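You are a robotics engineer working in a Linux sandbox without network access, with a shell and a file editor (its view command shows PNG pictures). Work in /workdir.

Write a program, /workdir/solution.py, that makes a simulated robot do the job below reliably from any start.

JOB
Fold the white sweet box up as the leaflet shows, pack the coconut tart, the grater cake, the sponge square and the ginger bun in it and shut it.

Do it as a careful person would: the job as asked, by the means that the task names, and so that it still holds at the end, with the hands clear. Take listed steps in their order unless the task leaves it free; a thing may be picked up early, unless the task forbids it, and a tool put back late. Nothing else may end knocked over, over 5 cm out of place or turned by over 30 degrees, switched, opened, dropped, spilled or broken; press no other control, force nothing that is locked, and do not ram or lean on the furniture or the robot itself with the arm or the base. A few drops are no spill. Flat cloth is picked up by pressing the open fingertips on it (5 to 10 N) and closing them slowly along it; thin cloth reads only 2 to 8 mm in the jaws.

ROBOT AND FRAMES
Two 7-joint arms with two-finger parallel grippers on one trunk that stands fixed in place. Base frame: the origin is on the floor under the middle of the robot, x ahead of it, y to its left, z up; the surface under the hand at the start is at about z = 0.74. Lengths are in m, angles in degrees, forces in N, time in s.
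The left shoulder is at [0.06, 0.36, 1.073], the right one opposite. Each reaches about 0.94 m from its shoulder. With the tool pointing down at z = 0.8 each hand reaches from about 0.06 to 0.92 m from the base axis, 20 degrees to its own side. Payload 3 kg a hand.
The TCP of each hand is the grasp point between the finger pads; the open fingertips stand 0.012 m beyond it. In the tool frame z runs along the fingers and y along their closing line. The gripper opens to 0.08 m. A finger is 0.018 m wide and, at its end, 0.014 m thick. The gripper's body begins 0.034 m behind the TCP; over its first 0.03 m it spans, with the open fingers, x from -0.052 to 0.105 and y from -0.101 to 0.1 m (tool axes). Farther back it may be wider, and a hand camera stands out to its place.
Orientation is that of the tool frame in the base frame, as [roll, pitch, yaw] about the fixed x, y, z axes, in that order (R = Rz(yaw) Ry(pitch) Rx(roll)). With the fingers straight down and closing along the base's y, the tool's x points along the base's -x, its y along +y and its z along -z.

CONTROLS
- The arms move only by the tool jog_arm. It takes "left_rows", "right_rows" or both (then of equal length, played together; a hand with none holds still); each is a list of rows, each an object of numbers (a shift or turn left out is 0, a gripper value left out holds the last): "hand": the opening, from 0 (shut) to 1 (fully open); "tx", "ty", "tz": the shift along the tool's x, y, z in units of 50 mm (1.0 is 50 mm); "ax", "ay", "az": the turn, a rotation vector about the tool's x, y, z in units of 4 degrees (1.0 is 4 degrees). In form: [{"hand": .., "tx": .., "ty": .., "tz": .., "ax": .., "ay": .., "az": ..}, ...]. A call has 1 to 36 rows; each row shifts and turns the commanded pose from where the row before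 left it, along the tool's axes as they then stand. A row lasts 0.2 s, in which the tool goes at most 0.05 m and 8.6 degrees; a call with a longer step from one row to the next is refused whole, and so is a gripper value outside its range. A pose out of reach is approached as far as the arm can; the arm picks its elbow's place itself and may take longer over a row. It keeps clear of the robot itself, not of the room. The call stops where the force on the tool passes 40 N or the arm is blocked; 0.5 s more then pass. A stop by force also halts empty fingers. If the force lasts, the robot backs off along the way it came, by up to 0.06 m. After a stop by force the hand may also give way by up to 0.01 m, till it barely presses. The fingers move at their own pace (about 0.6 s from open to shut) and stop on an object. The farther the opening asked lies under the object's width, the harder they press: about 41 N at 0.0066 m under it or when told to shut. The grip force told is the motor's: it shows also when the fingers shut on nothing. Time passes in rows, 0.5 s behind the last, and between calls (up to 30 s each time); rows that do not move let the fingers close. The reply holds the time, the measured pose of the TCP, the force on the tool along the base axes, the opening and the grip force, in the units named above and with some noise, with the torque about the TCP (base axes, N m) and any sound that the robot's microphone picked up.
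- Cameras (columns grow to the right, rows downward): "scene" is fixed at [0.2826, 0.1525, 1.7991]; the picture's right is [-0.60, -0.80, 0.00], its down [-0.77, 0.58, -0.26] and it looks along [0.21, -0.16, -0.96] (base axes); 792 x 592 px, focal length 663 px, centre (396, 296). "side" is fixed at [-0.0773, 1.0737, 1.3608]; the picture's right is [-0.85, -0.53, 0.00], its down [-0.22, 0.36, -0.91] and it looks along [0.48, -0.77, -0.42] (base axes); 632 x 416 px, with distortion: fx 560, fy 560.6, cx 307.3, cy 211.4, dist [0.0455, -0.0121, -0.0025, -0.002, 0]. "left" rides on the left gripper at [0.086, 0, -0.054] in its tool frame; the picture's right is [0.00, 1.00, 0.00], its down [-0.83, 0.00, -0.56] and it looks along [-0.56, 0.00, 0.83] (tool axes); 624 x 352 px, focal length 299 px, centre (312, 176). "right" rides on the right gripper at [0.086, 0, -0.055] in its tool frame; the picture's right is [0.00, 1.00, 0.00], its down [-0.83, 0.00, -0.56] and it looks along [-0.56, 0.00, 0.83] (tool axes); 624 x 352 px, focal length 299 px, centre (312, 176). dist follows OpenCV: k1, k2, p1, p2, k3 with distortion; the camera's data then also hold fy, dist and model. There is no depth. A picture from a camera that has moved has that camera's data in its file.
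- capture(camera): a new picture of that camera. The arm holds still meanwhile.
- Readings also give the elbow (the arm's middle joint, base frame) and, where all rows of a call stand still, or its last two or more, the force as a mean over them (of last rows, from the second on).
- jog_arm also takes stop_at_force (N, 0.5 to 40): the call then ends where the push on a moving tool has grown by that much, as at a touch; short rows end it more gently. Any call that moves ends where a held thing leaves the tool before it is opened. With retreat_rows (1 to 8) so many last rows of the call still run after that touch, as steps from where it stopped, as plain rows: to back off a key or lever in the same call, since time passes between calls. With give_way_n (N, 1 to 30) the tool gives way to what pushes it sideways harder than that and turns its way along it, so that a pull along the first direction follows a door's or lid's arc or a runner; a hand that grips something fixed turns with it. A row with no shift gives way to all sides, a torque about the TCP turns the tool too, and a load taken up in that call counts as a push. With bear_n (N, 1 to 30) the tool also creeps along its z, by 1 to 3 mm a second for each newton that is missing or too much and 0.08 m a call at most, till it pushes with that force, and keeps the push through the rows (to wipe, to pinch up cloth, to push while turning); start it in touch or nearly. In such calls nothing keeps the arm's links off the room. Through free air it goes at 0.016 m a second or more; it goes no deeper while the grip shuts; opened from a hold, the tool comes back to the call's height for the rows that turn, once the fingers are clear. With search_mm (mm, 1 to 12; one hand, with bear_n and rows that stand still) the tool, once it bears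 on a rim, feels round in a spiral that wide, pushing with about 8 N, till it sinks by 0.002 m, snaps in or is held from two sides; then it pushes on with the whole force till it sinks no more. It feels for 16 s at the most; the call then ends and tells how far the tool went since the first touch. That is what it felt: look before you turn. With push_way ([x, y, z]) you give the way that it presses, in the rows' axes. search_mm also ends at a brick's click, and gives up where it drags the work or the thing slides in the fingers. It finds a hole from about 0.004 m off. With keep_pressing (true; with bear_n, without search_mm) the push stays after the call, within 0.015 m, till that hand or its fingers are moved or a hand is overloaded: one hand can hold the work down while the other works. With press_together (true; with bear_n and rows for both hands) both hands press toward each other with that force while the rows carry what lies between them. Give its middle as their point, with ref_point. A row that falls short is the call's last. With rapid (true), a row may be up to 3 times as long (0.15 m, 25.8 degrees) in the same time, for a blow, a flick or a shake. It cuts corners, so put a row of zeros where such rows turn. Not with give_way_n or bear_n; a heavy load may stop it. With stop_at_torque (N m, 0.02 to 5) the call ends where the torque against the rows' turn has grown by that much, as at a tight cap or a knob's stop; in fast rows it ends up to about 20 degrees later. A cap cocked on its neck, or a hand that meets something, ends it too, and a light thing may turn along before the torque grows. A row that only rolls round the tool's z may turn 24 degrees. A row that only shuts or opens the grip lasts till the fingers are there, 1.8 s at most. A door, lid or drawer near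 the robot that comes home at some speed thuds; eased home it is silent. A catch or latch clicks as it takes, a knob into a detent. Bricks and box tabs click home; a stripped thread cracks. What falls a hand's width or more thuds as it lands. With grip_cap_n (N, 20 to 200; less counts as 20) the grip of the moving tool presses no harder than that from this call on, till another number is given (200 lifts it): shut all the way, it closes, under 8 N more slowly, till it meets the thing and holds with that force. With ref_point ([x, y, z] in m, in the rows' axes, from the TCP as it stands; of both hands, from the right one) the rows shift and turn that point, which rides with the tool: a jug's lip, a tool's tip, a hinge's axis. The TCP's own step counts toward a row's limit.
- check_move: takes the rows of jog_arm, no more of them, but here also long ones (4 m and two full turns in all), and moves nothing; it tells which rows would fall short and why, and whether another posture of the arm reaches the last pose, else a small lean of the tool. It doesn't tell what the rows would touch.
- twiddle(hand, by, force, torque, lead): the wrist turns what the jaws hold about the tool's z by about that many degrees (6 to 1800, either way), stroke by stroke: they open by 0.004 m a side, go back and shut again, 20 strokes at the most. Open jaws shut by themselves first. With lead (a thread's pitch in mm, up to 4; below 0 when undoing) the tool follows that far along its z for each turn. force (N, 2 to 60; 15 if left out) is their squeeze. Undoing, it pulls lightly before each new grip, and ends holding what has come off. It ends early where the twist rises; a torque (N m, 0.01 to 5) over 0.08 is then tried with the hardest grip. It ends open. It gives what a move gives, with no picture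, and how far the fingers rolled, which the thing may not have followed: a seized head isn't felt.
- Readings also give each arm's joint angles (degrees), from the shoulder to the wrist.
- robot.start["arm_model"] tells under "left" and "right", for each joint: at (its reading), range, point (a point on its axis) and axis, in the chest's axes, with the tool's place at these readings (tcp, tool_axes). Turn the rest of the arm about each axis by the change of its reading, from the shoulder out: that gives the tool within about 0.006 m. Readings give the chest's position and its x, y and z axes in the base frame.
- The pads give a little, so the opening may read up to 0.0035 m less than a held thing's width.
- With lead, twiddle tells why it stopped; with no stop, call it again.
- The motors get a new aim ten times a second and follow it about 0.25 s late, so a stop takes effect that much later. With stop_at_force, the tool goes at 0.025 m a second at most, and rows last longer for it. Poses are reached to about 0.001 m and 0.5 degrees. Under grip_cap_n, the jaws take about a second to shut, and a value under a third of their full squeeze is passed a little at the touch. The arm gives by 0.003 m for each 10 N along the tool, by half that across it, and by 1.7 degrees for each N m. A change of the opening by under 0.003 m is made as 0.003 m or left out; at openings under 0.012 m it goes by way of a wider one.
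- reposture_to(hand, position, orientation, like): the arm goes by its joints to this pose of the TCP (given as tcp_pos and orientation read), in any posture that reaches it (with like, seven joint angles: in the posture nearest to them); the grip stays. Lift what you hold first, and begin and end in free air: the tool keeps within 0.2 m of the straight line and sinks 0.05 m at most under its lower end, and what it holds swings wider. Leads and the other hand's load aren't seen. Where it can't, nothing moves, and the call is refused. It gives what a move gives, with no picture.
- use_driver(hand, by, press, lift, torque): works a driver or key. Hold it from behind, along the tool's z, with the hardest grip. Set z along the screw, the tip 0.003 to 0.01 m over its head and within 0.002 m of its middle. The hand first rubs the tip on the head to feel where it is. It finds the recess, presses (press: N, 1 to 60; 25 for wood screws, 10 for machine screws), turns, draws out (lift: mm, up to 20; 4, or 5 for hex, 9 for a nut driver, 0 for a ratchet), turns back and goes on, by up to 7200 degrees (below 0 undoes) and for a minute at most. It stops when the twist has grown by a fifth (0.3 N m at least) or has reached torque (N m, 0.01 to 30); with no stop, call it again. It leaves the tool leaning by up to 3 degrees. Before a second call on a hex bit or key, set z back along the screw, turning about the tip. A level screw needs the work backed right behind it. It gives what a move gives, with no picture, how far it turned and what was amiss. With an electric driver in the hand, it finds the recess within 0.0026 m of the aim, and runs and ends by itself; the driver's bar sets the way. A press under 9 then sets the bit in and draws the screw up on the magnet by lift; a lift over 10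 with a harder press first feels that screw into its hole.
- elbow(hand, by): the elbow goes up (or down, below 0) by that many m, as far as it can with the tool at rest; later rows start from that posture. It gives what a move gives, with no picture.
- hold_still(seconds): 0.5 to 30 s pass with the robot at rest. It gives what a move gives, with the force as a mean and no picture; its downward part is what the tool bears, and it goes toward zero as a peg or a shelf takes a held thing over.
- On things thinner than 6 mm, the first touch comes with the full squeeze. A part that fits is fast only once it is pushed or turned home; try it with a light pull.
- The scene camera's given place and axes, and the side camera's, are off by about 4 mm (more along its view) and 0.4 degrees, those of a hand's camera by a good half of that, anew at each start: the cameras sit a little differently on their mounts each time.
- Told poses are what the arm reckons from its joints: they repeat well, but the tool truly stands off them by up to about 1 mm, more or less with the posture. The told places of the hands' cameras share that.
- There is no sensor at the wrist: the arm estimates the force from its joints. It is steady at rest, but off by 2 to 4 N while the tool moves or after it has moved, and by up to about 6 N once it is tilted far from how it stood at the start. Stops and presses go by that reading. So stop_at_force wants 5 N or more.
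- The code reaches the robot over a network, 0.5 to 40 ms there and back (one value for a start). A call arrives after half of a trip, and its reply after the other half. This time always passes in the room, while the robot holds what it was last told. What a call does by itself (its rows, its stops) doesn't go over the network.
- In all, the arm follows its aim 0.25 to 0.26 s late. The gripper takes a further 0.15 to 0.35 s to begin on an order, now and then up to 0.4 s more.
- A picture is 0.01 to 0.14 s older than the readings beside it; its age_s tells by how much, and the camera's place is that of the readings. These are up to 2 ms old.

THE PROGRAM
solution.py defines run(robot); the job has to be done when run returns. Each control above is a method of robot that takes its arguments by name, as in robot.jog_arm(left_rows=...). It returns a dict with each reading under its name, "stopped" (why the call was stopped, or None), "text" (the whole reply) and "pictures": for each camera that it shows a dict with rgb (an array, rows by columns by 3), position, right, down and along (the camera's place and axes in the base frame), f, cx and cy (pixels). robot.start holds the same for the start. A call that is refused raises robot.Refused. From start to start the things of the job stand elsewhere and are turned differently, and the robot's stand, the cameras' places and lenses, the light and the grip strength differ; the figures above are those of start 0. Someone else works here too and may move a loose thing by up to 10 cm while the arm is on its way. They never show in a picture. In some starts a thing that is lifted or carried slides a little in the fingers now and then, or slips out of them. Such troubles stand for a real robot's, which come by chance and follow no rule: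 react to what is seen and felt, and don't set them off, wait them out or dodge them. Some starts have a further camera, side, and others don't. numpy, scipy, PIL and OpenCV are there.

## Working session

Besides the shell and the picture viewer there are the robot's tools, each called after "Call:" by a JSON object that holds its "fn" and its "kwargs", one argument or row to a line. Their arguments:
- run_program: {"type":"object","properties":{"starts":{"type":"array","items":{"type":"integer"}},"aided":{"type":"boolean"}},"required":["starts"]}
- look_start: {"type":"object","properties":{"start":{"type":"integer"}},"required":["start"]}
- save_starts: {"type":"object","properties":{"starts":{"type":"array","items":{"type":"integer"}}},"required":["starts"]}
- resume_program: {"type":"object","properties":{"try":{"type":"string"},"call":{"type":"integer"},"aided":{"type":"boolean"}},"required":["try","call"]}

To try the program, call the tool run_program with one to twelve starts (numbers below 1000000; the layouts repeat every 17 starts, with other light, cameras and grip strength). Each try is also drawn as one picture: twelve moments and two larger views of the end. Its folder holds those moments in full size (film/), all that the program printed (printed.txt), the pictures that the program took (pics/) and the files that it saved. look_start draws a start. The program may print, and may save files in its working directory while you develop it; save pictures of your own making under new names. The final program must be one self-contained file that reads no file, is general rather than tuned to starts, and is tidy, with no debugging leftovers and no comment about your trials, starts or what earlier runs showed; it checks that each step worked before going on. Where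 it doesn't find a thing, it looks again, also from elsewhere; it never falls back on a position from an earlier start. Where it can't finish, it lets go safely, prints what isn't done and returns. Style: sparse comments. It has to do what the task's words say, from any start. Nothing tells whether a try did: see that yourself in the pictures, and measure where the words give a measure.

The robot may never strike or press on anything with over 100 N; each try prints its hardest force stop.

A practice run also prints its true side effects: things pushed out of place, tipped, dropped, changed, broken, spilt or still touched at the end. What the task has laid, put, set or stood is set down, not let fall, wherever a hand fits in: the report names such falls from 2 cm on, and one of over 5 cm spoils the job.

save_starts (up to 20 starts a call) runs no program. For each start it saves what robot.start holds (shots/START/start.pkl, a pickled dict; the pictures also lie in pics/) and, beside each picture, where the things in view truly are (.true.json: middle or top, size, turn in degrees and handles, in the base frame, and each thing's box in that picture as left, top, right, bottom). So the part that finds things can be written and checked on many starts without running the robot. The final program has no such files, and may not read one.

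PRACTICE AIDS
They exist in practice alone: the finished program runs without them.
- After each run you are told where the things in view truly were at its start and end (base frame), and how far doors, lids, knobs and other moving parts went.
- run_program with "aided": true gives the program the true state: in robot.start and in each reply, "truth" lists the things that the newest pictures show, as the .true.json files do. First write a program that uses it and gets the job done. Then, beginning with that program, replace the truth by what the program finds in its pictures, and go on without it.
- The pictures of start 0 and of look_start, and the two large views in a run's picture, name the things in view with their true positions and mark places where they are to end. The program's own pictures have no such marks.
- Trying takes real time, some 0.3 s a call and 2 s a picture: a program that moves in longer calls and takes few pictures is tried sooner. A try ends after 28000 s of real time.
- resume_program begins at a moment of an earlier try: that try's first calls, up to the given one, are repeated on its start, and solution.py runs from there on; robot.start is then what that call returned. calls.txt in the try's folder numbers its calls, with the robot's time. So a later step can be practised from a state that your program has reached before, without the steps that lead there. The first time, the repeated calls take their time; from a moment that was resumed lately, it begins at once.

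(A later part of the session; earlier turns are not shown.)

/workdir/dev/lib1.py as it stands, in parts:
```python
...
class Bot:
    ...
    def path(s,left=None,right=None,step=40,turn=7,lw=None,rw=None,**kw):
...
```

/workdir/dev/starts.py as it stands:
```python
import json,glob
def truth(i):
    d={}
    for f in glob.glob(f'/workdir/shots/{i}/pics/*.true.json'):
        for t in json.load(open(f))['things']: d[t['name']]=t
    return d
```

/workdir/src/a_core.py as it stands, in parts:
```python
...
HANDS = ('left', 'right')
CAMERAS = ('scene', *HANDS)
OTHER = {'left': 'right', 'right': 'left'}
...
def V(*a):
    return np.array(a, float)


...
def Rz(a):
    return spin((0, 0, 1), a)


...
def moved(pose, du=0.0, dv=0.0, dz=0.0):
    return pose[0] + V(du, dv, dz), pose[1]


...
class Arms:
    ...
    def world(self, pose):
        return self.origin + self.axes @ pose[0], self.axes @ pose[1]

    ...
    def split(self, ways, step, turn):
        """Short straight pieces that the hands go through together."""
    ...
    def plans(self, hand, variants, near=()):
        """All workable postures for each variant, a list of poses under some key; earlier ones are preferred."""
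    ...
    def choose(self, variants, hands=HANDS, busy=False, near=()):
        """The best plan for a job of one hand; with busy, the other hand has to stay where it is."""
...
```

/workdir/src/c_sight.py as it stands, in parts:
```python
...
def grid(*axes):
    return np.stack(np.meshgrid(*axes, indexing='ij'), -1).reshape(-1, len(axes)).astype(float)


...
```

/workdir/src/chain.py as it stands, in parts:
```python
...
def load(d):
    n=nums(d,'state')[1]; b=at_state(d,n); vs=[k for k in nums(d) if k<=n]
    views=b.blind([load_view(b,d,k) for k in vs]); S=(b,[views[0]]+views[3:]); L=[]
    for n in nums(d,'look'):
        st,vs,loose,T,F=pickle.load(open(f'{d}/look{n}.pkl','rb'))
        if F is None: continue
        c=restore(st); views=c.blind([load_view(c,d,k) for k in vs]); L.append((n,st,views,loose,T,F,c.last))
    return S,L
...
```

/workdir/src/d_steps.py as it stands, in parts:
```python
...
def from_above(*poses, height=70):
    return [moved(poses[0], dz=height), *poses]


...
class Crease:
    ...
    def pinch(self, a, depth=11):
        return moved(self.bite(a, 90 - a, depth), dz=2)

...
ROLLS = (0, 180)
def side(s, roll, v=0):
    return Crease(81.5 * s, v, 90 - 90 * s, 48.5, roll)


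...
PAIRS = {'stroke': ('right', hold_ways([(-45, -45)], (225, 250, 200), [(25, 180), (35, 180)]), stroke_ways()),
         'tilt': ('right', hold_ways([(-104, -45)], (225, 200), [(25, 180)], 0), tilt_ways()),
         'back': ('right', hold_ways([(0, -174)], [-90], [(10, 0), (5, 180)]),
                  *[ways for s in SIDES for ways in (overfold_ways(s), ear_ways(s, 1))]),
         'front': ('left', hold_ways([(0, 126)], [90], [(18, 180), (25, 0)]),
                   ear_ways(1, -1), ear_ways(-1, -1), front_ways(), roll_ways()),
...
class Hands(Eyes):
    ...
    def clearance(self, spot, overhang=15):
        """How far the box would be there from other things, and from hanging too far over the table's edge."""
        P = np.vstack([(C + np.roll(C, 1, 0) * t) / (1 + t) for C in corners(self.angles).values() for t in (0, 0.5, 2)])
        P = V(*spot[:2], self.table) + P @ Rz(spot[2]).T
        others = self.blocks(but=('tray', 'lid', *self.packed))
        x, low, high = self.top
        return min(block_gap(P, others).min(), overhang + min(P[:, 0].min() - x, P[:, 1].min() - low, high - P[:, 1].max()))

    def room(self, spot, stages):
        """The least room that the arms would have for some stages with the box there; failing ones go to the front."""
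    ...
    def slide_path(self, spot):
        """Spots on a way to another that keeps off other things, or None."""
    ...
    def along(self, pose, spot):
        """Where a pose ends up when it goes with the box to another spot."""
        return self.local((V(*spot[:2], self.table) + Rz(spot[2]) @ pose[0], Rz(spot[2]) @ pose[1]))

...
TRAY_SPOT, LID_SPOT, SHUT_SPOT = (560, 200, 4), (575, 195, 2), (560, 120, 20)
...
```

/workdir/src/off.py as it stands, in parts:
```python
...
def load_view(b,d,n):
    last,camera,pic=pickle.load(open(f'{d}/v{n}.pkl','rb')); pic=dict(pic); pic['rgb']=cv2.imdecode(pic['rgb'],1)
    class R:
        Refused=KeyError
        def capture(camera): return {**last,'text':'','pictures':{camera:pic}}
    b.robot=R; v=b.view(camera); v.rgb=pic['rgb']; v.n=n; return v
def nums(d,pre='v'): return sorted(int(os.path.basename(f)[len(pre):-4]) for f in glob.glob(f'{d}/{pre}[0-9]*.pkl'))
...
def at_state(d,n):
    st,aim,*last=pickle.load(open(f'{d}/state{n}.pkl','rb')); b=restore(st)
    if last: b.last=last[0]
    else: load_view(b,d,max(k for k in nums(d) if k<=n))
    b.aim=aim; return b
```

View /tmp/m1.png

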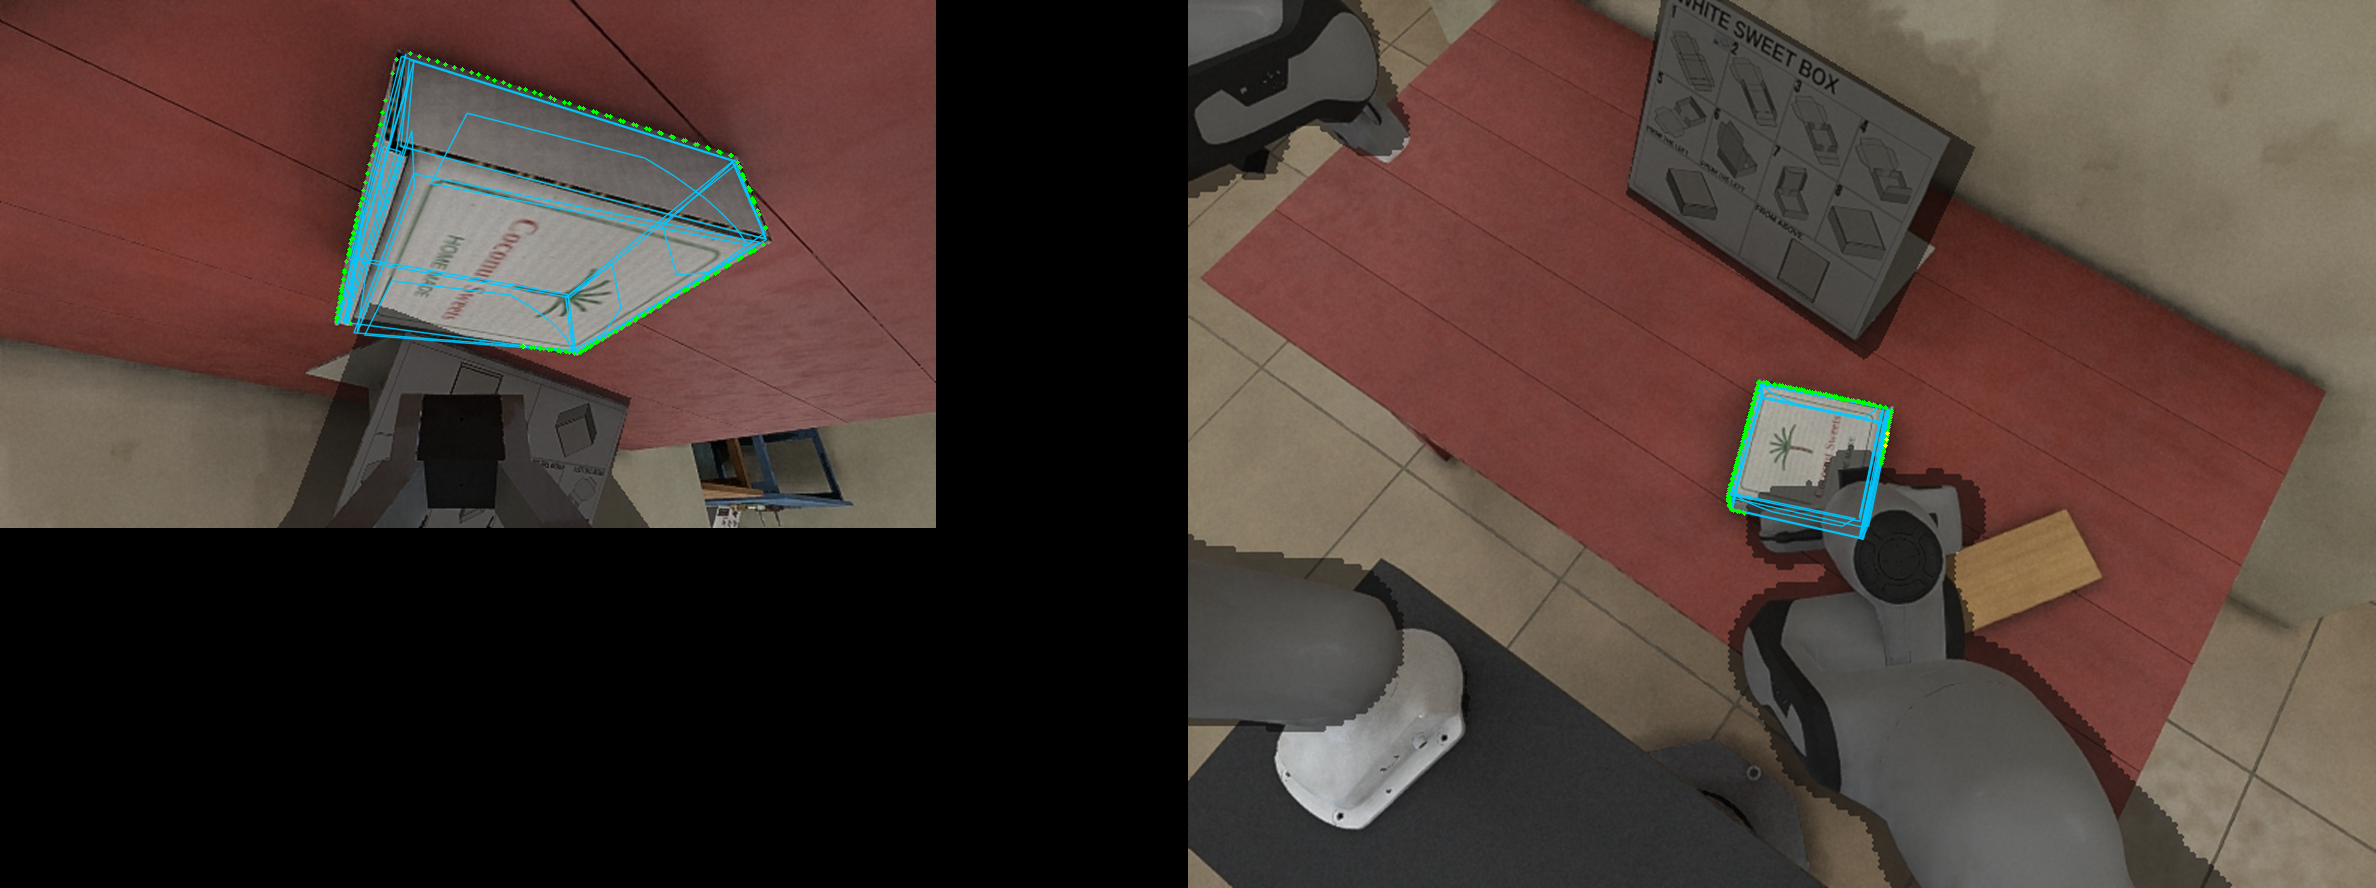

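```bash
cd /workdir && sed -E 's/(RB|LB|RF|LF|FW|WT|IW|BW|LID|FL|RW|LW)\??=[0-9.-]+ //g' runs/130_start35/log.txt | cut -c1-150 | sed -n '10,62p'; cat src/sim.py src/off.py src/plan_pic.py
```

```text
  find coconut tart [ 641. -249.  -52.] 2.83 1.0 0.67
  find coconut tart [568.  -17.5 -56.2] 3.0 0.97 0.06
  find grater cake [593.  -95.   22.5] 3.0 0.87 0.01
  find sponge square [ 621.  -173.    12.5] 3.0 0.86 0.01
  find ginger bun [ 650.5 -259.   -47. ] 2.83 0.84 0.15
39 == fold_side 1 t=78
39 plan r (-45, -45, 225, 35, 180) room 30
43 look rs d0 sh0.98 [382. 224. -16.] err[-0.4 -0.4  0.2]  0.5s
46 hold r[-51. -50.  18.] e[-0.7  0.2  7.7] w70.2/0  box[0.3 0.5 1. ] -0 t0
46 plan l 0 room 37
49 look lr d0 sh0.94 [381. 224. -16.] err[-0.5 -0.2  0.2]  0.3s
52 table l[98. 25. 14.] e[ 0.4 -0.2  2.5] w73.6/0  box[0.4 0.4 1. ] -0 t0
58 prelude l[96. 25. 16.] e[-0.3  0.3  0.1] w74.0/0 RS=1.3 box[0.2 1.3 1. ] 1 t0
71 stroke l[73. 26. 52.] e[2.2 1.  1. ] w75.0/2 RS=52 box[-2.   1.7  1. ] 1 t0
75 look lr d2 sh0.93 [380. 225. -15.] err[ 0.1 -1.2 -0.1] RS=28(25)~3.0 0.5s
77 plan l (180, 110) room 38
85 look ls d1 sh0.97 [379. 224. -15.] err[-0.   0.3  0.1]  0.4s
89 shut l[119.   0.  28.] e[-0.1  0.3  2.1] w10.5/25 RS=28 box[-0.9 -0.6  1. ] -0 t0
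91 flip l[100.   0.  49.] e[0.2 0.4 0.5] w3.1/25 RS=58 LS=1.0 box[-5.  -0.7  3. ] -0 t1
93 bent l[65.  1. 50.] e[ 0.8 -0.1 -0.1] w2.3/25 RS=108 LS=1.0 box[ 0.4 -1.3  1. ] -0 t0
99 look ls d1 sh0.97 [379. 223. -15.] err[-0.9  0.3  0. ] RS=62(61)~1.1 0.7s
99 == fold_side -1 t=158
99 carry [379.1 223.3 -15.1] [432. 235.  -8.]
99 plan l 180 room 36
102 look ls d0 sh0.97 [379. 223. -15.] err[-0.9  0.2  0.1]  0.5s
106 seize l[103.  40.  45.] e[-0.7 -0.2  0.5] w2.2/25 RS=61 LS=1.0 box[-1.  -0.5  2. ] 0 t0
112 look ls d1 sh0.97 [432. 235.  -8.] err[-0.4 -0.1  0.3]  0.4s
112 make_room tilt 18.8s
112 plan r (-104, -45, 225, 25, 180) room 41
116 look rs d1 sh0.97 [431. 235.  -8.] err[-1.3  0.1  0. ]  0.4s
119 hold r[-108.  -48.   17.] e[-0.2  0.2  7.5] w0.0/19 RS=61 box[1.3 0.1 2. ] 0 t0
119 plan l 180 room 63
122 look lr d1 sh0.95 [431. 235.  -8.] err[-1.4 -0.3  0.2]  0.3s
126 seize l[99. 22. 51.] e[ 0.2 -0.3  1. ] w2.3/25 RS=71 box[1.3 0.5 1. ] -0 t0
129 tilt l[ 27.  21. 175.] e[-0.3 -0.8  0.5] w2.6/25 r[-109.  -46.   19.] e[-1.1  1.5  9.4] w0.0/19 RS=51 LS=41 box[-24.    1.1  64. ] -0 t45
141 look slr d2 sh0.98 [429. 236.  -8.] err[-0.2 -0.4  0.1] LS=20(20)~0.7 1.0s
141 carry [428.8 235.6  -8.1] [464. 270.  16.]
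141 plan l 180 room 12
144 look ls d1 sh0.97 [429. 236.  -8.] err[-0.4  0.2  0.1]  0.4s
148 seize l[103.  40.  45.] e[-0.2  0.   0.1] w2.5/26 RS=61 LS=20 box[-1.6 -0.4  2. ] 0 t0
154 look ls d1 sh0.97 [463. 270.  16.] err[-1.2 -0.4 -0.1]  0.5s
154 make_room near flip 19.6s
154 plan r (0, 110) room 49
158 look rs d1 sh0.97 [463. 269.  16.] err[-1.  -1.3 -0.1]  0.5s
162 shut r[-120.    0.   24.] e[-0.   0.2  3.2] w13.7/25 RS=61 LS=24 box[1.3 1.  1. ] -1 t0
164 flip r[-98.  -0.  50.] e[0.4 0.1 0. ] w2.7/25 RS=61 LS=64 box[ 5.2 -0.1  3. ] -1 t1
166 bent r[-64.  -0.  51.] e[0.4 0.2 0.2] w2.3/25 RS=60 LS=106 box[3.5 1.4 2. ] 0 t0
172 look rs d1 sh0.96 [464. 269.  16.] err[-0.3 -1.2  0.1] LS=60(60)~1.0 0.7s
172 == fold_back_corners t=289
172 TROUBLE there is no room to go on
172 halt l[140. 373. 336.] e[ 0.2  0.3 -0.1] w22.4/0 r[-112.    1.  118.] e[-0.3  0.8 -0.7] w22.4/0 RS=60 LS=60 box[0.6 1.1 2. ] 0 t0
177 plan l (-40, 20) room 137
179 plan r (50, 0) room 145
# offline walk through the planning of all steps
import sys; sys.path.insert(0,'/workdir/src')
import off
from off import *
off.log=lambda *a: print('   ',*a[1:])
W=pickle.load(open('/workdir/world.pkl' if os.path.exists('/workdir/world.pkl') else '/workdir/src/world.pkl','rb'))
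class Sim(Job):
    n=0
    def st(s,*a): pass
    def arrive(s,plan,loose=()): return plan.hand
    def seize(s,*a,**k): pass
    def move(s,*a,**k): pass
    def let_go(s,*a,**k): pass
    def look(s,*a,**k): s.note_box(); return 0
def walk(i):
    b=bot(0,Sim); w=W[i]; b.top,b.things,b.sweets,b.spot=w['top'],dict(w['things']),w['sweets'],V(*w['spot']); b.note_box()
    b.last=dict(b.last); b.last['left_joint angles']=b.last['right_joint angles']=PARK
    out=[]; t=time.process_time()
    def R(st): out.append(f'{st}:{b.room(b.spot,[st]):.0f}')
    def E(**k):
        for n,a in k.items(): b.expect(n.replace('_',' '),a)
    print(i,b.spot.round(),'clear %.0f'%b.clearance(b.spot))
    try:
        if b.room(b.spot,['far flip','stroke'])<8: b.nudge()
        R('stroke'); R('far flip'); E(far_side=61)
        b.make_room(TRAY_SPOT,'tilt','near flip','back','front','lid'); R('tilt'); E(near_side=20)
        b.make_room(TRAY_SPOT,'near flip','back','front','lid'); R('near flip'); E(near_side=61)
        b.make_room(TRAY_SPOT,'back','front','lid'); R('back'); E(far_side=84,near_side=84,far_back_ear=88,near_back_ear=88)
        b.make_room(TRAY_SPOT,'front','lid'); R('front'); E(front=90,top=80,inner=100,far_front_ear=90,near_front_ear=90)
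        b.make_room(LID_SPOT,'lid','bend'); R('lid'); E(flap=100,far_wing=69,near_wing=69,back=35,lid=2)
        b.make_room(SHUT_SPOT,'bend','shut'); R('bend'); E(back=45,lid=20)
        b.make_room(SHUT_SPOT,'shut'); R('shut')
        for n in b.sweets: p=b.choose(b.pack_ways(n),near=('board',*SWEETS)); out.append(f'{p.hand[0]}{p.room:.0f}/{p.key[1]}')
        p=b.choose(press_ways()); out.append(f'press {p.room:.0f}')
    except Trouble as e: out.append('TROUBLE '+str(e))
    print('   ',*out,'%.0fs'%(time.process_time()-t),flush=True)
for i in map(int,sys.argv[1:]): walk(i)
import sys,pickle,time,json,os; sys.path.insert(0,'/workdir/dev')
os.environ['OPENBLAS_NUM_THREADS']='1'
from starts import truth
for f in ('a_core','b_box','c_sight','d_steps'):
    if os.path.exists(f'/workdir/src/{f}.py'): exec(compile(open(f'/workdir/src/{f}.py').read(),f'/workdir/src/{f}.py','exec'))
np.set_printoptions(suppress=True, precision=1, linewidth=200)
BOX=[(533,143,5),(382,224,-16),(517,191,50),(500,208,-7),(650,253,14),(615,233,-31),(603,341,6),(593,156,24),(594,172,26),(636,156,10),(635,219,5),(574,115,11),(570,195,19),(597,219,11),(564,172,41),(601,178,-2),(609,234,-19)]
log=lambda *a: None
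def bot(i,cls=None):
    class R:
        start=pickle.load(open(f'/workdir/shots/{i}/start.pkl','rb'))
        Refused=KeyError
        def capture(camera): return R.start
    return (cls or Eyes)(R)
def draw(b,view,rgb,k=2,reach=3):
    im=rgb[...,::-1].copy(); im[~view.clear]//=2; im=cv2.resize(im,None,fx=k,fy=k,interpolation=cv2.INTER_CUBIC)
    T=b.rim(np.r_[b.spot,list(b.angles.values())][None]); pts=np.einsum('nij,nkj->nki',T[0,RIM_PANEL],RIM)
    for P in b.solids(b.angles):
        n=len(P)//2; cv2.polylines(im,[np.int32((view.project(P[n:])[0]+.5)*k*8)],True,(255,200,0),1,cv2.LINE_AA,3)
    i,p,nr,sc,_=view.outline(pts,b.solids(b.angles))
    if len(i):
      m=view.edges(p,nr,np.clip(reach*sc,2,22))
      for q,n,d,s in zip(p,nr,m,sc):
        col=(255,0,255) if np.isnan(d) else (0,255,0) if abs(d/s)<2.5*np.hypot(.7,.5/s) else (0,255,255)
        cv2.circle(im,tuple(map(int,(q+.5+n*np.nan_to_num(d))*k)),2,col,-1)
    return im
import glob
def load_view(b,d,n):
    last,camera,pic=pickle.load(open(f'{d}/v{n}.pkl','rb')); pic=dict(pic); pic['rgb']=cv2.imdecode(pic['rgb'],1)
    class R:
        Refused=KeyError
        def capture(camera): return {**last,'text':'','pictures':{camera:pic}}
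    b.robot=R; v=b.view(camera); v.rgb=pic['rgb']; v.n=n; return v
def nums(d,pre='v'): return sorted(int(os.path.basename(f)[len(pre):-4]) for f in glob.glob(f'{d}/{pre}[0-9]*.pkl'))
def restore(st):
    b=bot(0,Job)
    for k,v in st.items(): setattr(b,k,v)
    b.fix={c:np.r_[f,np.zeros(13-len(f))] for c,f in b.fix.items()}
    return b
def show(b,views,k=1,cols=2,reach=3,out='/tmp/m.png'):
    ims=[draw(b,v,v.rgb,k,reach) for v in views]; H=max(a.shape[0] for a in ims); W=max(a.shape[1] for a in ims)
    ims=[cv2.copyMakeBorder(a,0,H-a.shape[0],0,W-a.shape[1],0) for a in ims]
    while len(ims)%cols: ims.append(ims[0]*0)
    cv2.imwrite(out,np.vstack([np.hstack(ims[i:i+cols]) for i in range(0,len(ims),cols)]))
def at_state(d,n):
    st,aim,*last=pickle.load(open(f'{d}/state{n}.pkl','rb')); b=restore(st)
    if last: b.last=last[0]
    else: load_view(b,d,max(k for k in nums(d) if k<=n))
    b.aim=aim; return b
import sys; sys.path.insert(0,'/workdir/src')
from off import *
W=pickle.load(open('/workdir/world.pkl' if os.path.exists('/workdir/world.pkl') else '/workdir/src/world.pkl','rb'))
ims=[]
for i in map(int,sys.argv[1:]):
    w=W[i]; b=bot(0,Job); b.spot=V(*w['spot']); im=np.full((420,620,3),255,np.uint8); P=lambda Q:np.int32(np.c_[(700-Q[:,1])/2.2,(1050-Q[:,0])/2.2])
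    for x in range(200,1100,100): cv2.polylines(im,[P(V((x,700),(x,-700)))],0,(225,225,225)); cv2.putText(im,str(x),tuple(P(V((x,700)))[0].tolist()),0,.35,(0,0,0))
    for y in range(-600,700,100): cv2.polylines(im,[P(V((100,y),(1050,y)))],0,(225,225,225)); cv2.putText(im,str(y),tuple(P(V((140,y)))[0].tolist()),0,.35,(0,0,0))
    x,l,h=w['top']; cv2.polylines(im,[P(V((1050,l),(x,l),(x,h),(1050,h)))],0,(0,0,255))
    for S in b.solids(b.angles): cv2.polylines(im,[cv2.convexHull(P(S))],1,(0,0,0))
    for n,(c,A,hf) in w['things'].items():
        if n not in('tray','lid'): cv2.polylines(im,[cv2.convexHull(P(c+(grid(*[(-1,1)]*3)*hf)@A.T))],1,(255,0,0)); cv2.putText(im,n[:2],tuple(P(c[None])[0].tolist()),0,.35,(0,0,0))
    cv2.putText(im,str(i),(40,30),0,1,(0,0,0),2); ims.append(im)
while len(ims)%3: ims.append(ims[0]*0)
cv2.imwrite('/tmp/m.png',np.vstack([np.hstack(ims[k:k+3]) for k in range(0,len(ims),3)]))
```

View /workdir/runs/130_start35/film.png

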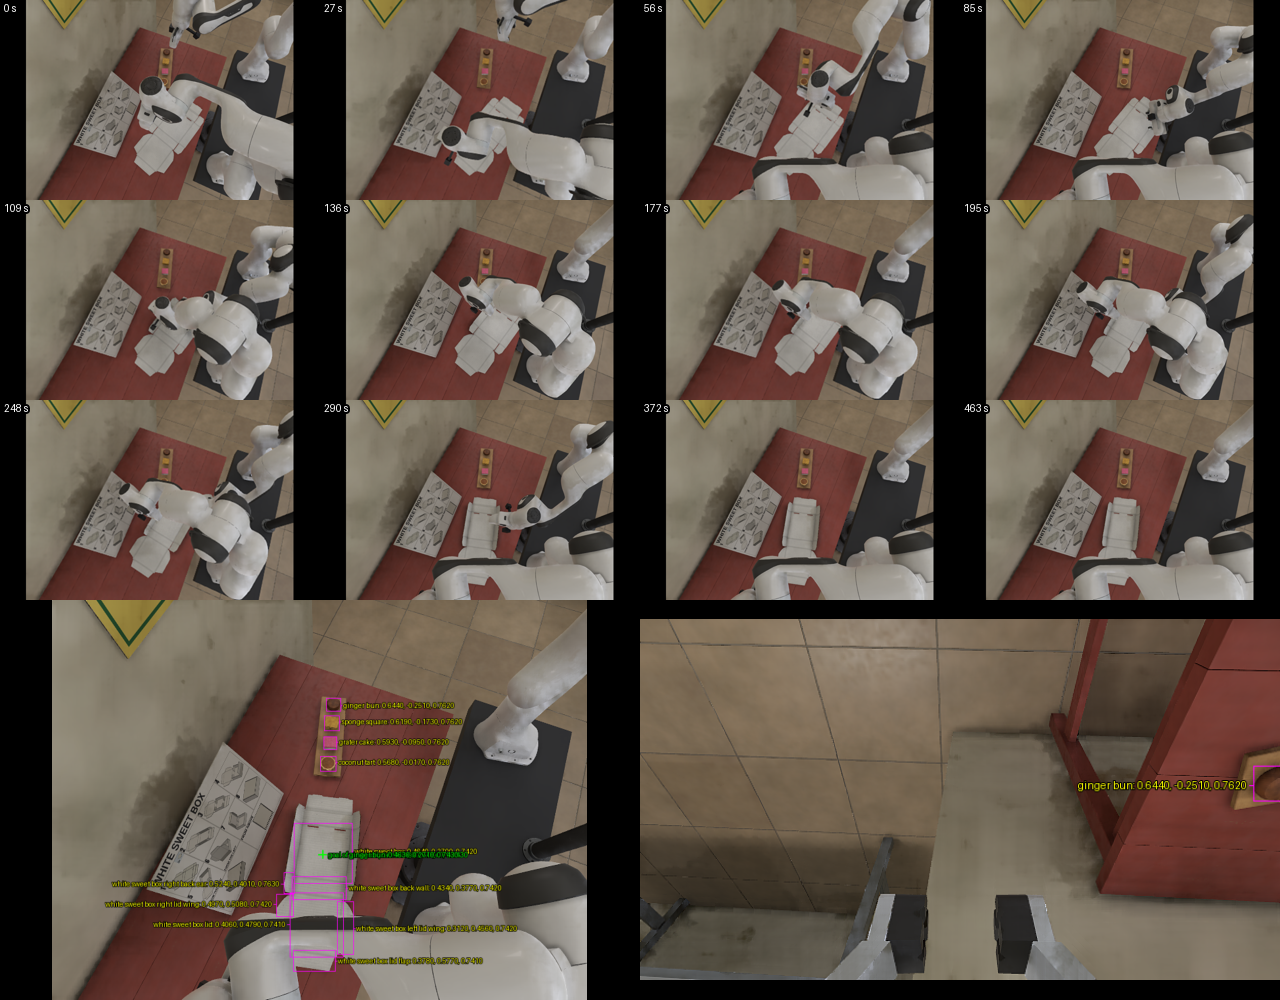

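```bash
cd /workdir && cat > /tmp/a.py <<'E'
import sys; sys.path.insert(0,'/workdir/src')
from off import *
b=at_state('runs/130_start35',172)
print(b.spot,b.top,{k:(v[0].round(),v[2]) for k,v in b.things.items() if k in('leaflet','board')}, np.degrees(np.arctan2(*b.things['leaflet'][1][1::-1,0])))
print('here',b.clearance(b.spot),b.room(b.spot,['back']))
best=TRAY_SPOT
spots = V(*best) + grid(np.arange(-160, 101, 32), np.arange(-105, 211, 35), np.arange(-36, 37, 12))
spots = spots[np.argsort([np.linalg.norm((s - best) * (1, 1, 3)) + 0.2 * np.linalg.norm((s - b.spot) * (1, 1, 3)) for s in spots])]
spots=[s for s in spots if b.clearance(s)>12]
print(len(spots))
walled=False;a=b.angles['far side']
handles = {r: (side(1, r, 40).pinch(a, 14), moved(side(1, r, 40).pinch(a, 14), dz=1.5)) for r in ROLLS}
def can(s):
    way=b.slide_path(s)
    if not way: return 'noway'
    try: p=b.choose({key: from_above(g) + [b.along(up, s) for s in way[1::2]] for key, (g, up) in handles.items()}); return round(p.room)
    except Trouble: return 'noplan'
for s in spots[:100]:
    r=b.room(s,['back'])
    if r>0: print(s,round(b.clearance(s)),[round(b.room(s,[k])) for k in ('tilt','near flip','back','front','lid')],can(s))
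for r,(g,up) in handles.items():
    for h in HANDS: print(r,h,[round(p.room) for p in b.plans(h,{0:from_above(g)})][:3])
E
time python /tmp/a.py
```

```text
[463.7 268.8  15.7] (np.float64(216.0), np.int64(-400), np.int64(750)) {'leaflet': (array([739., 345., 865.]), array([ 20., 210., 150.])), 'board': (array([591., -81., 746.]), array([ 47.5, 162.5,   6. ]))} 2.5
here 17.19576502534349 0
74
[464. 305.  16.] 52 [36, 49, 0, 25, 0] 6
[432. 130. -20.] 14 [38, 45, 12, 32, 0] noway
[400. 130. -20.] 33 [41, 21, 0, 30, 0] noway
[400.  95.  -8.] 21 [39, 49, 0, 38, 0] noway
[400.  95. -20.] 35 [24, 48, 7, 47, 0] noway
0 left [2, 2, 2]
0 right []
180 left [7, 7, 7]
180 right []
real	1m5.321s
user	1m5.150s
sys	0m0.120s
```

```bash
cd /workdir && grep -E "carry|make_room|plan .* room ([0-9]|1[0-9])$" runs/124_start18/log.txt | cut -c1-100; cat > /tmp/a.py <<'E'
import sys; sys.path.insert(0,'/workdir/src')
from off import *
b=at_state('runs/124_start18',0 or nums('runs/124_start18','state')[2])
print({k:(v[0].round(),v[2]) for k,v in b.things.items() if k in('leaflet','board')})
b=at_state('runs/130_start35',172)
b.things['board']=(V(606,-134,746),Rz(-162),V(47.5,162.5,6))
for spot in [(464,270,16),(464,235,4),(432,235,-8),(464,200,-8),(464,200,4),(496,235,4),(496,270,16),(432,200,-8),(464,165,-20),(432,165,-20),(400,95,-20)]:
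    b.spot=V(*spot); out=[]
    for st in ('back','front','lid'):
        hand,own,*others=PAIRS[st]
        r=lambda h,w:max([round(p.room) for p in b.plans(h,w)],default=0)
        out.append((st,round(b.room(b.spot,[st])),r(hand,own),[r(OTHER[hand],w) for w in others]))
    print(spot,round(b.clearance(b.spot)),*out)
E
time python /tmp/a.py
```

```text
98 carry [378.7 223.8 -15.2] [464. 200.  16.]
98 plan l 180 room 17
111 make_room tilt 15.3s
140 make_room near flip 0.3s
158 carry [461.2 198.8  15.7] [464. 200.  16.]
158 plan l 180 room 17
171 make_room back 37.9s
171 plan r (0, -174, -90, 5, 180) room 3
195 plan l -90 room 11
227 plan l 90 room 1
247 carry [466.1 200.2  15.4] [464. 270.   4.]
261 make_room front 17.2s
372 carry [464.  270.7   3.4] [511. 265.  14.]
385 make_room lid 13.6s
385 plan r (0, 0) room 15
437 plan l 0 room 15
479 make_room bend 0.2s
500 carry [510.1 266.3  13.8] [496. 120.   8.]
513 make_room shut 6.5s
513 make_room pack 0.1s
661 make_room shut 0.2s
{'leaflet': (array([740., 344., 865.]), array([ 20., 210., 150.])), 'board': (array([ 613., -139.,  746.]), array([ 47.5, 162.5,   6. ]))}
(464, 270, 16) 70 ('back', 0, 50, [12, 77, 15, 0]) ('front', 0, 47, [32, 75, 0, 53]) ('lid', 0, 76, [47, 52, 0, 69])
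(464, 235, 4) 32 ('back', 1, 51, [1, 77, 14, 13]) ('front', 39, 47, [70, 75, 39, 53]) ('lid', 0, 76, [51, 40, 0, 89])
(432, 235, -8) 45 ('back', 0, 51, [60, 77, 0, 9]) ('front', 47, 47, [75, 75, 48, 53]) ('lid', 0, 76, [51, 15, 0, 91])
(464, 200, -8) -1 ('back', 6, 41, [6, 43, 16, 31]) ('front', 47, 47, [57, 75, 48, 53]) ('lid', 0, 76, [51, 0, 6, 110])
(464, 200, 4) -2 ('back', 4, 11, [4, 77, 26, 16]) ('front', 36, 47, [75, 75, 36, 53]) ('lid', 0, 76, [51, 42, 0, 87])
(496, 235, 4) 22 ('back', 0, 50, [0, 25, 34, 35]) ('front', 0, 47, [13, 75, 0, 53]) ('lid', 0, 76, [51, 0, 0, 108])
(496, 270, 16) 42 ('back', 0, 50, [0, 77, 35, 20]) ('front', 0, 47, [0, 75, 0, 53]) ('lid', 0, 76, [51, 52, 0, 88])
(432, 200, -8) 30 ('back', 0, 51, [60, 77, 0, 10]) ('front', 43, 47, [73, 75, 48, 53]) ('lid', 0, 76, [51, 17, 0, 90])
(464, 165, -20) -10 ('back', 8, 51, [50, 18, 23, 53]) ('front', 0, 47, [0, 75, 48, 53]) ('lid', 0, 75, [51, 0, 52, 92])
(432, 165, -20) 15 ('back', 4, 51, [60, 75, 4, 31]) ('front', 26, 47, [26, 75, 48, 53]) ('lid', 0, 75, [51, 0, 21, 112])
(400, 95, -20) 46 ('back', 7, 51, [49, 77, 7, 23]) ('front', 47, 47, [75, 75, 48, 53]) ('lid', 0, 75, [51, 18, 0, 99])
real	0m34.122s
user	0m33.680s
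sys	0m0.135s
```

```bash
cd /workdir && cat src/vs.py; cat > /tmp/a.py <<'E'
import sys; sys.path.insert(0,'/workdir/src')
from off import *
import re
PAL=np.uint8([(60,60,200),(255,255,255),(80,180,220),(20,70,120),(200,120,255),(0,255,255),(90,110,130)])
W=pickle.load(open('/workdir/src/world.pkl','rb')) if os.path.exists('/workdir/src/world.pkl') else pickle.load(open('/workdir/world.pkl','rb'))
for d in sorted(glob.glob('runs/130_*')+glob.glob('runs/124_*')):
    k=int(d.split('start')[1]); st=pickle.load(open(f'{d}/state{nums(d,"state")[1]}.pkl','rb'))[0]; w=W[k%17]['things']
    print(k,*[(n,(st['things'][n][0]-w[n][0]).round()[:2]) if n in st['things'] else 'NO '+n for n in ('board','leaflet')],V(*st['top'])-W[k%17]['top'])
d='runs/130_start35'; b=at_state(d,39); b.casts={c:[V(.63,.11)] for c in CAMERAS}
vs=[load_view(b,d,n) for n in nums(d)[:3]]
ims=[np.vstack([v.rgb[...,::-1],PAL[v.kind]//(2-v.clear[...,None].astype(np.uint8))]) for v in vs]
H=max(i.shape[0] for i in ims); cv2.imwrite('/tmp/m.png',np.hstack([cv2.copyMakeBorder(i,0,H-i.shape[0],0,0,0) for i in ims]))
E
python /tmp/a.py
```

```text
# vs.py dir state name n...: redo find_sweet on saved views and draw it
import sys; sys.path.insert(0,'/workdir/src')
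from off import *
d,s,name=sys.argv[1],int(sys.argv[2]),sys.argv[3]
out=[]
for n in map(int,sys.argv[4:]):
    b=at_state(d,s); v=b.blind([load_view(b,d,n)])[0]
    p=b.true(v.camera,b.measured(v.camera))[0] if v.camera!='scene' else b.sweets[name][0]
    ok=b.find_sweet([v],name,p); print(ok,b.sweets.get(name))
    im=v.rgb[...,::-1].copy(); pal=np.uint8([(0,0,160),(255,255,255),(80,160,200),(0,200,255),(255,0,255),(0,255,255),(30,70,120),(0,0,0),(0,255,0)])
    km=pal[v.kind]; km[~v.clear]//=3
    if ok:
        P=b.sweets[name][0]+SWEETS[name][0]@Rz(b.sweets[name][1]).T
        cv2.polylines(im,[cv2.convexHull(np.int32(v.project(P)[0]))],True,(0,255,0),1)
    out.append(np.hstack([im,km]))
cv2.imwrite('/tmp/m.png',np.vstack(out))
17 ('board', array([-1.,  2.])) ('leaflet', array([-4., -3.])) [0. 0. 0.]
18 ('board', array([ 3., -5.])) ('leaflet', array([3., 6.])) [  -8.    0. -110.]
19 ('board', array([-10.,  -3.])) ('leaflet', array([-8., -4.])) [-16.   0. -40.]
20 ('board', array([-3., -2.])) ('leaflet', array([ 2., -2.])) [-4.  0.  0.]
22 ('board', array([1., 8.])) ('leaflet', array([ 0., 13.])) [0. 0. 0.]
25 ('board', array([2., 4.])) ('leaflet', array([ 3., -1.])) [ -4. -10. -80.]
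26 ('board', array([ 0., -1.])) ('leaflet', array([6., 0.])) [8. 0. 0.]
27 ('board', array([ 1., -1.])) ('leaflet', array([-2., -7.])) [-8.  0. 40.]
28 ('board', array([ 0., -6.])) ('leaflet', array([2., 3.])) [  0.   0. -10.]Traceback (most recent call last):
  File "/tmp/a.py", line 7, in <module>
    k=int(d.split('start')[1]); st=pickle.load(open(f'{d}/state{nums(d,"state")[1]}.pkl','rb'))[0]; w=W[k%17]['things']
                                                                                                      ~^^^^^^
KeyError: 12
```

View /tmp/m.png

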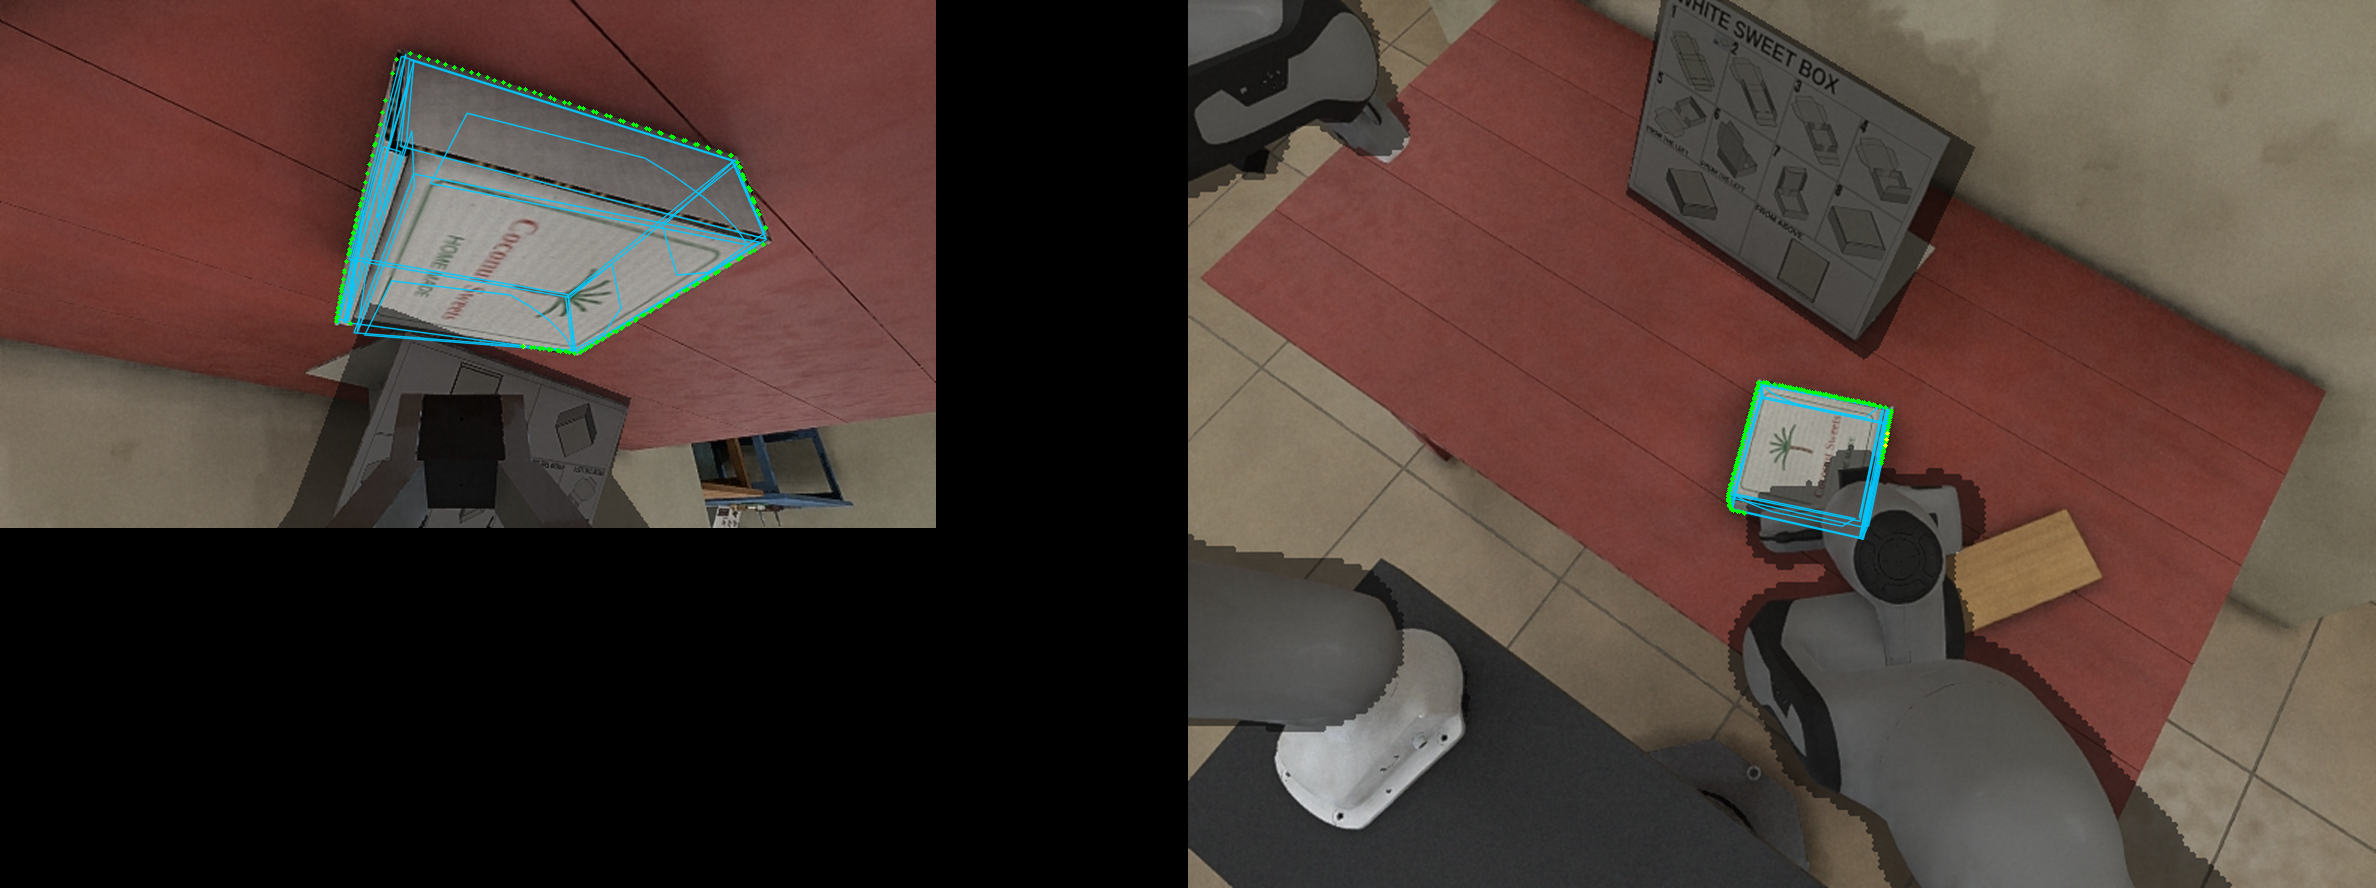

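```bash
cd /workdir && cat > /tmp/a.py <<'E'
import sys; sys.path.insert(0,'/workdir/src')
from off import *
PAL=np.uint8([(60,60,200),(255,255,255),(80,180,220),(20,70,120),(200,120,255),(0,255,255),(90,110,130)])
W={}
for d in sorted(glob.glob('runs/130_*')+glob.glob('runs/124_*')):
    k=int(d.split('start')[1]); st=pickle.load(open(f'{d}/state{nums(d,"state")[1]}.pkl','rb'))[0]
    mid=np.mean([p[:2] for p,_ in st['sweets'].values()],0)
    print(k,len(st['sweets']),(st['things']['board'][0][:2]-mid).round(),end='; ')
    if k!=35: W[k%17]=dict(top=st['top'],things=st['things'],sweets=st['sweets'],spot=st['spot'])
pickle.dump(W,open('/workdir/world.pkl','wb')); print(sorted(W))
d='runs/130_start35'; b=at_state(d,39); b.casts={c:[V(.63,.11)] for c in CAMERAS}
vs=[load_view(b,d,n) for n in nums(d)[:3]]
ims=[np.vstack([v.rgb[...,::-1],PAL[v.kind]//(2-v.clear[...,None].astype(np.uint8))]) for v in (vs[0],vs[2])]
H=max(i.shape[0] for i in ims); cv2.imwrite('/tmp/m2.png',cv2.resize(np.hstack([cv2.copyMakeBorder(i,0,H-i.shape[0],0,0,0) for i in ims]),None,fx=.7,fy=.7))
E
python /tmp/a.py
```

```text
17 4 [2. 2.]; 18 4 [ 7. -4.]; 19 4 [-10.  -3.]; 20 4 [-2. -5.]; 22 4 [0. 3.]; 25 4 [-0. -3.]; 26 4 [ 1. -2.]; 27 4 [1. 4.]; 28 4 [ 0. -3.]; 29 4 [-2. -8.]; 30 4 [ 2. -5.]; 31 4 [-2. -2.]; 32 4 [-6. -2.]; 33 4 [-2. -6.]; 34 4 [1. 2.]; 35 4 [-17.  55.]; 36 4 [ 2. -3.]; 37 4 [-2.  0.]; 38 4 [  1. -10.]; 39 4 [ 2. -1.]; 40 4 [-5. -4.]; [0, 1, 2, 3, 4, 5, 6, 8, 9, 10, 11, 12, 13, 14, 15, 16]
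```

View /tmp/m2.png

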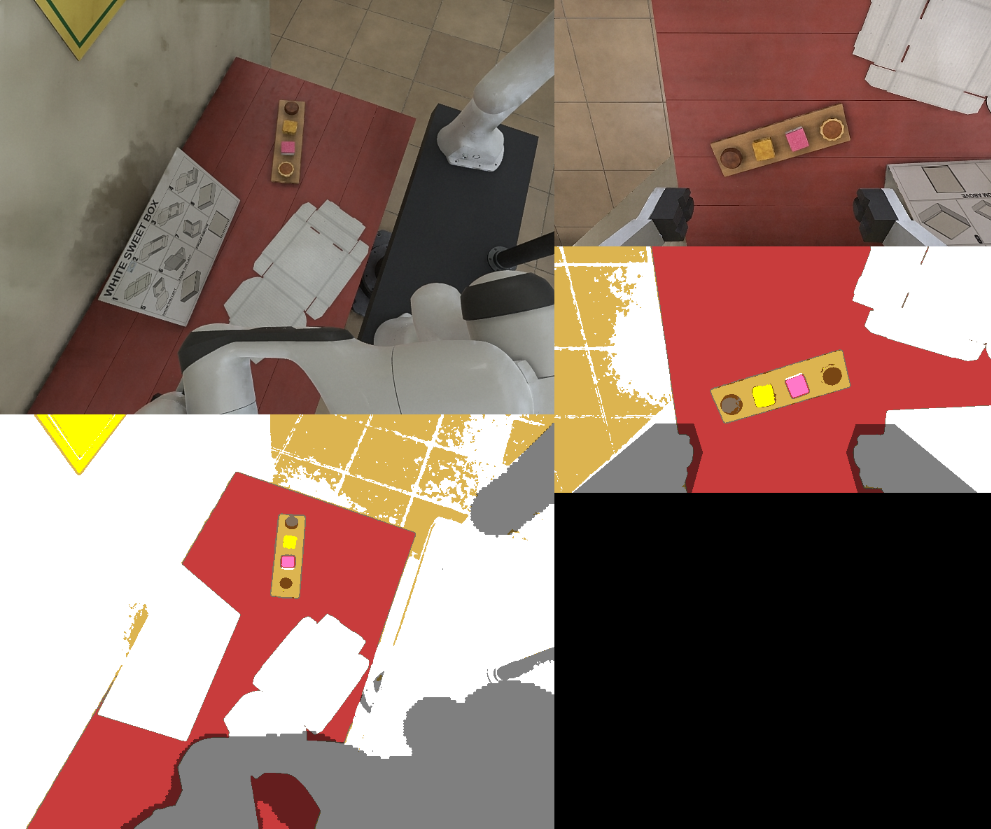

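```bash
cd /workdir && for a in "31 552 640" "37 505 585"; do set -- $a; echo "## $1"; awk -v a=$2 -v b=$3 '$1>=a && $1<=b' runs/130_start$1/log.txt | sed -E 's/(RS|LS|RB|LB|RF|LF|FW|WT|IW|BW|LID|FL|RW|LW)\??=[0-9.-]+ //g; s/array//g' | cut -c1-150; done
```

```text
## 31
553 sweet ('sponge square', ([ -24. , -276.7,   12. ]), ([1.5, 1.5]), 0, 0.762, 0)
561 take 51 50.5 0.10000000000000002
566 take 44.9 46.199999999999996 3.933333333333333
569 keep 38.3 4.633333333333333
570 jog_arm TEXT [] STOP stopped in row 1 (right hand): the held thing left the tool; the commanded pose is now the measured one
574 keep 44.8 0.06666666666666667
579 TROUBLE the sponge square is not between the jaws
579 halt l[132. 533. 335.] e[ 0.4 -0.  -0.4] w0.0/16 r[ -24. -277.  110.] e[-0.1 -0.2 -0.3] w58.9/0 box[-0.6 -1.   1. ] -0 t0
583 plan l (-40, 0) room 88
585 plan r (50, 0) room 221
587 repost right [-15.4   1.9  18.8 118.7  -0.3  57.2 -31.7] [  3.7   1.7  -0.6 118.9   0.4  56.9 -32.3]
589 look slr d0 sh0.99 [560. 121.  20.] err[0.2 0.9 0.5] WT=90(84) IW=90(95) 0.2s
589 == pack sponge square t=810
592 plan r (np.float64(3.291451188470937), 0, 135) room 56
595 sweet ('sponge square', ([ -24.1, -275.9,   12. ]), ([2., 1.]), 0, 0.762, 0)
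603 take 51 50.8 0.06666666666666667
608 take 44.9 44.0 0.8333333333333334
611 keep 44.0 1.1333333333333333
615 keep 44.0 1.0999999999999999
618 look rs d1 sh0.97 [559. 121.  20.] err[-0.7  0.7  0. ] WT=90(84) IW=90(95) RB=94(89) 0.5s
621 keep 44.0 1.5666666666666664
623 placed r[ 35. -32.  21.] e[ 0.6 -0.1  0.3] w44.0/2 box[ 0.4 -0.9  1. ] -0 t0
626 sweet ('sponge square', ([ 37.4, -34.3,   3. ]), ([ 2.2, -0.6]), 0, 0.753, 0)
626 == pack ginger bun t=850
626 plan r (np.float64(-20.182999341535247), 0, 45) room 56
629 sweet ('ginger bun', ([  58. , -264.4,   12. ]), ([0. , 0.5]), -29, 0.762, 0)
637 take 55 55.1 0.16666666666666666
638 jog_arm TEXT [] STOP stopped in row 1 (right hand): the held thing left the tool; the commanded pose is now the measured one
## 37
508 take 50 49.9 0.03333333333333333
513 take 43.8 43.8 0.10000000000000002
518 take 40 41.2 3.5333333333333337
521 keep 41.2 3.6
522 jog_arm TEXT [] STOP stopped in row 4 (right hand): the held thing left the tool; the commanded pose is now the measured one
526 keep 39.699999999999996 0.06666666666666667
531 TROUBLE the grater cake is not between the jaws
531 halt l[ -2. 297. 179.] e[-0.3 -0.6  0.3] w0.0/18 r[  42. -419.  110.] e[-0.3 -0.8 -0.1] w53.9/0 box[ 0.4 -0.3  1. ] 0 t0
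538 plan l (-40, 0) room 68
540 plan r (50, 0) room 214
544 look slr d1 sh0.99 [532. 204.   5.] err[ 0.3 -0.3 -0.2] WT=89(85) IW=90(94) 0.2s
544 == pack grater cake t=744
547 plan r (np.float64(61.41659198516209), 0, 135) room 56
550 sweet ('grater cake', ([  41.6, -418.2,   12. ]), ([ 0. , -0.5]), -1, 0.762, 0)
558 take 50 49.9 0.06666666666666667
563 take 43.8 44.4 1.5999999999999999
566 keep 43.8 1.4333333333333333
570 keep 44.900000000000006 3.5666666666666664
573 look rs d1 sh0.96 [532. 204.   5.] err[-0.2 -0.2 -0.1] WT=89(85) IW=90(94) RB=94(88) 0.4s
576 keep 45.199999999999996 4.166666666666667
578 placed r[-34.  36.  21.] e[-0.3 -0.2  0.6] w45.2/4 box[0.3 0.2 1. ] 0 t0
581 sweet ('grater cake', ([-35. ,  36.1,   3. ]), ([-0. ,  0.9]), 0, 0.753, 0)
581 == pack sponge square t=783
581 plan r (np.float64(-27.14998903691906), 0, 135) room 56
584 sweet ('sponge square', ([  12.2, -494.9,   12. ]), ([ 1. , -0.5]), -2, 0.762, 0)
```

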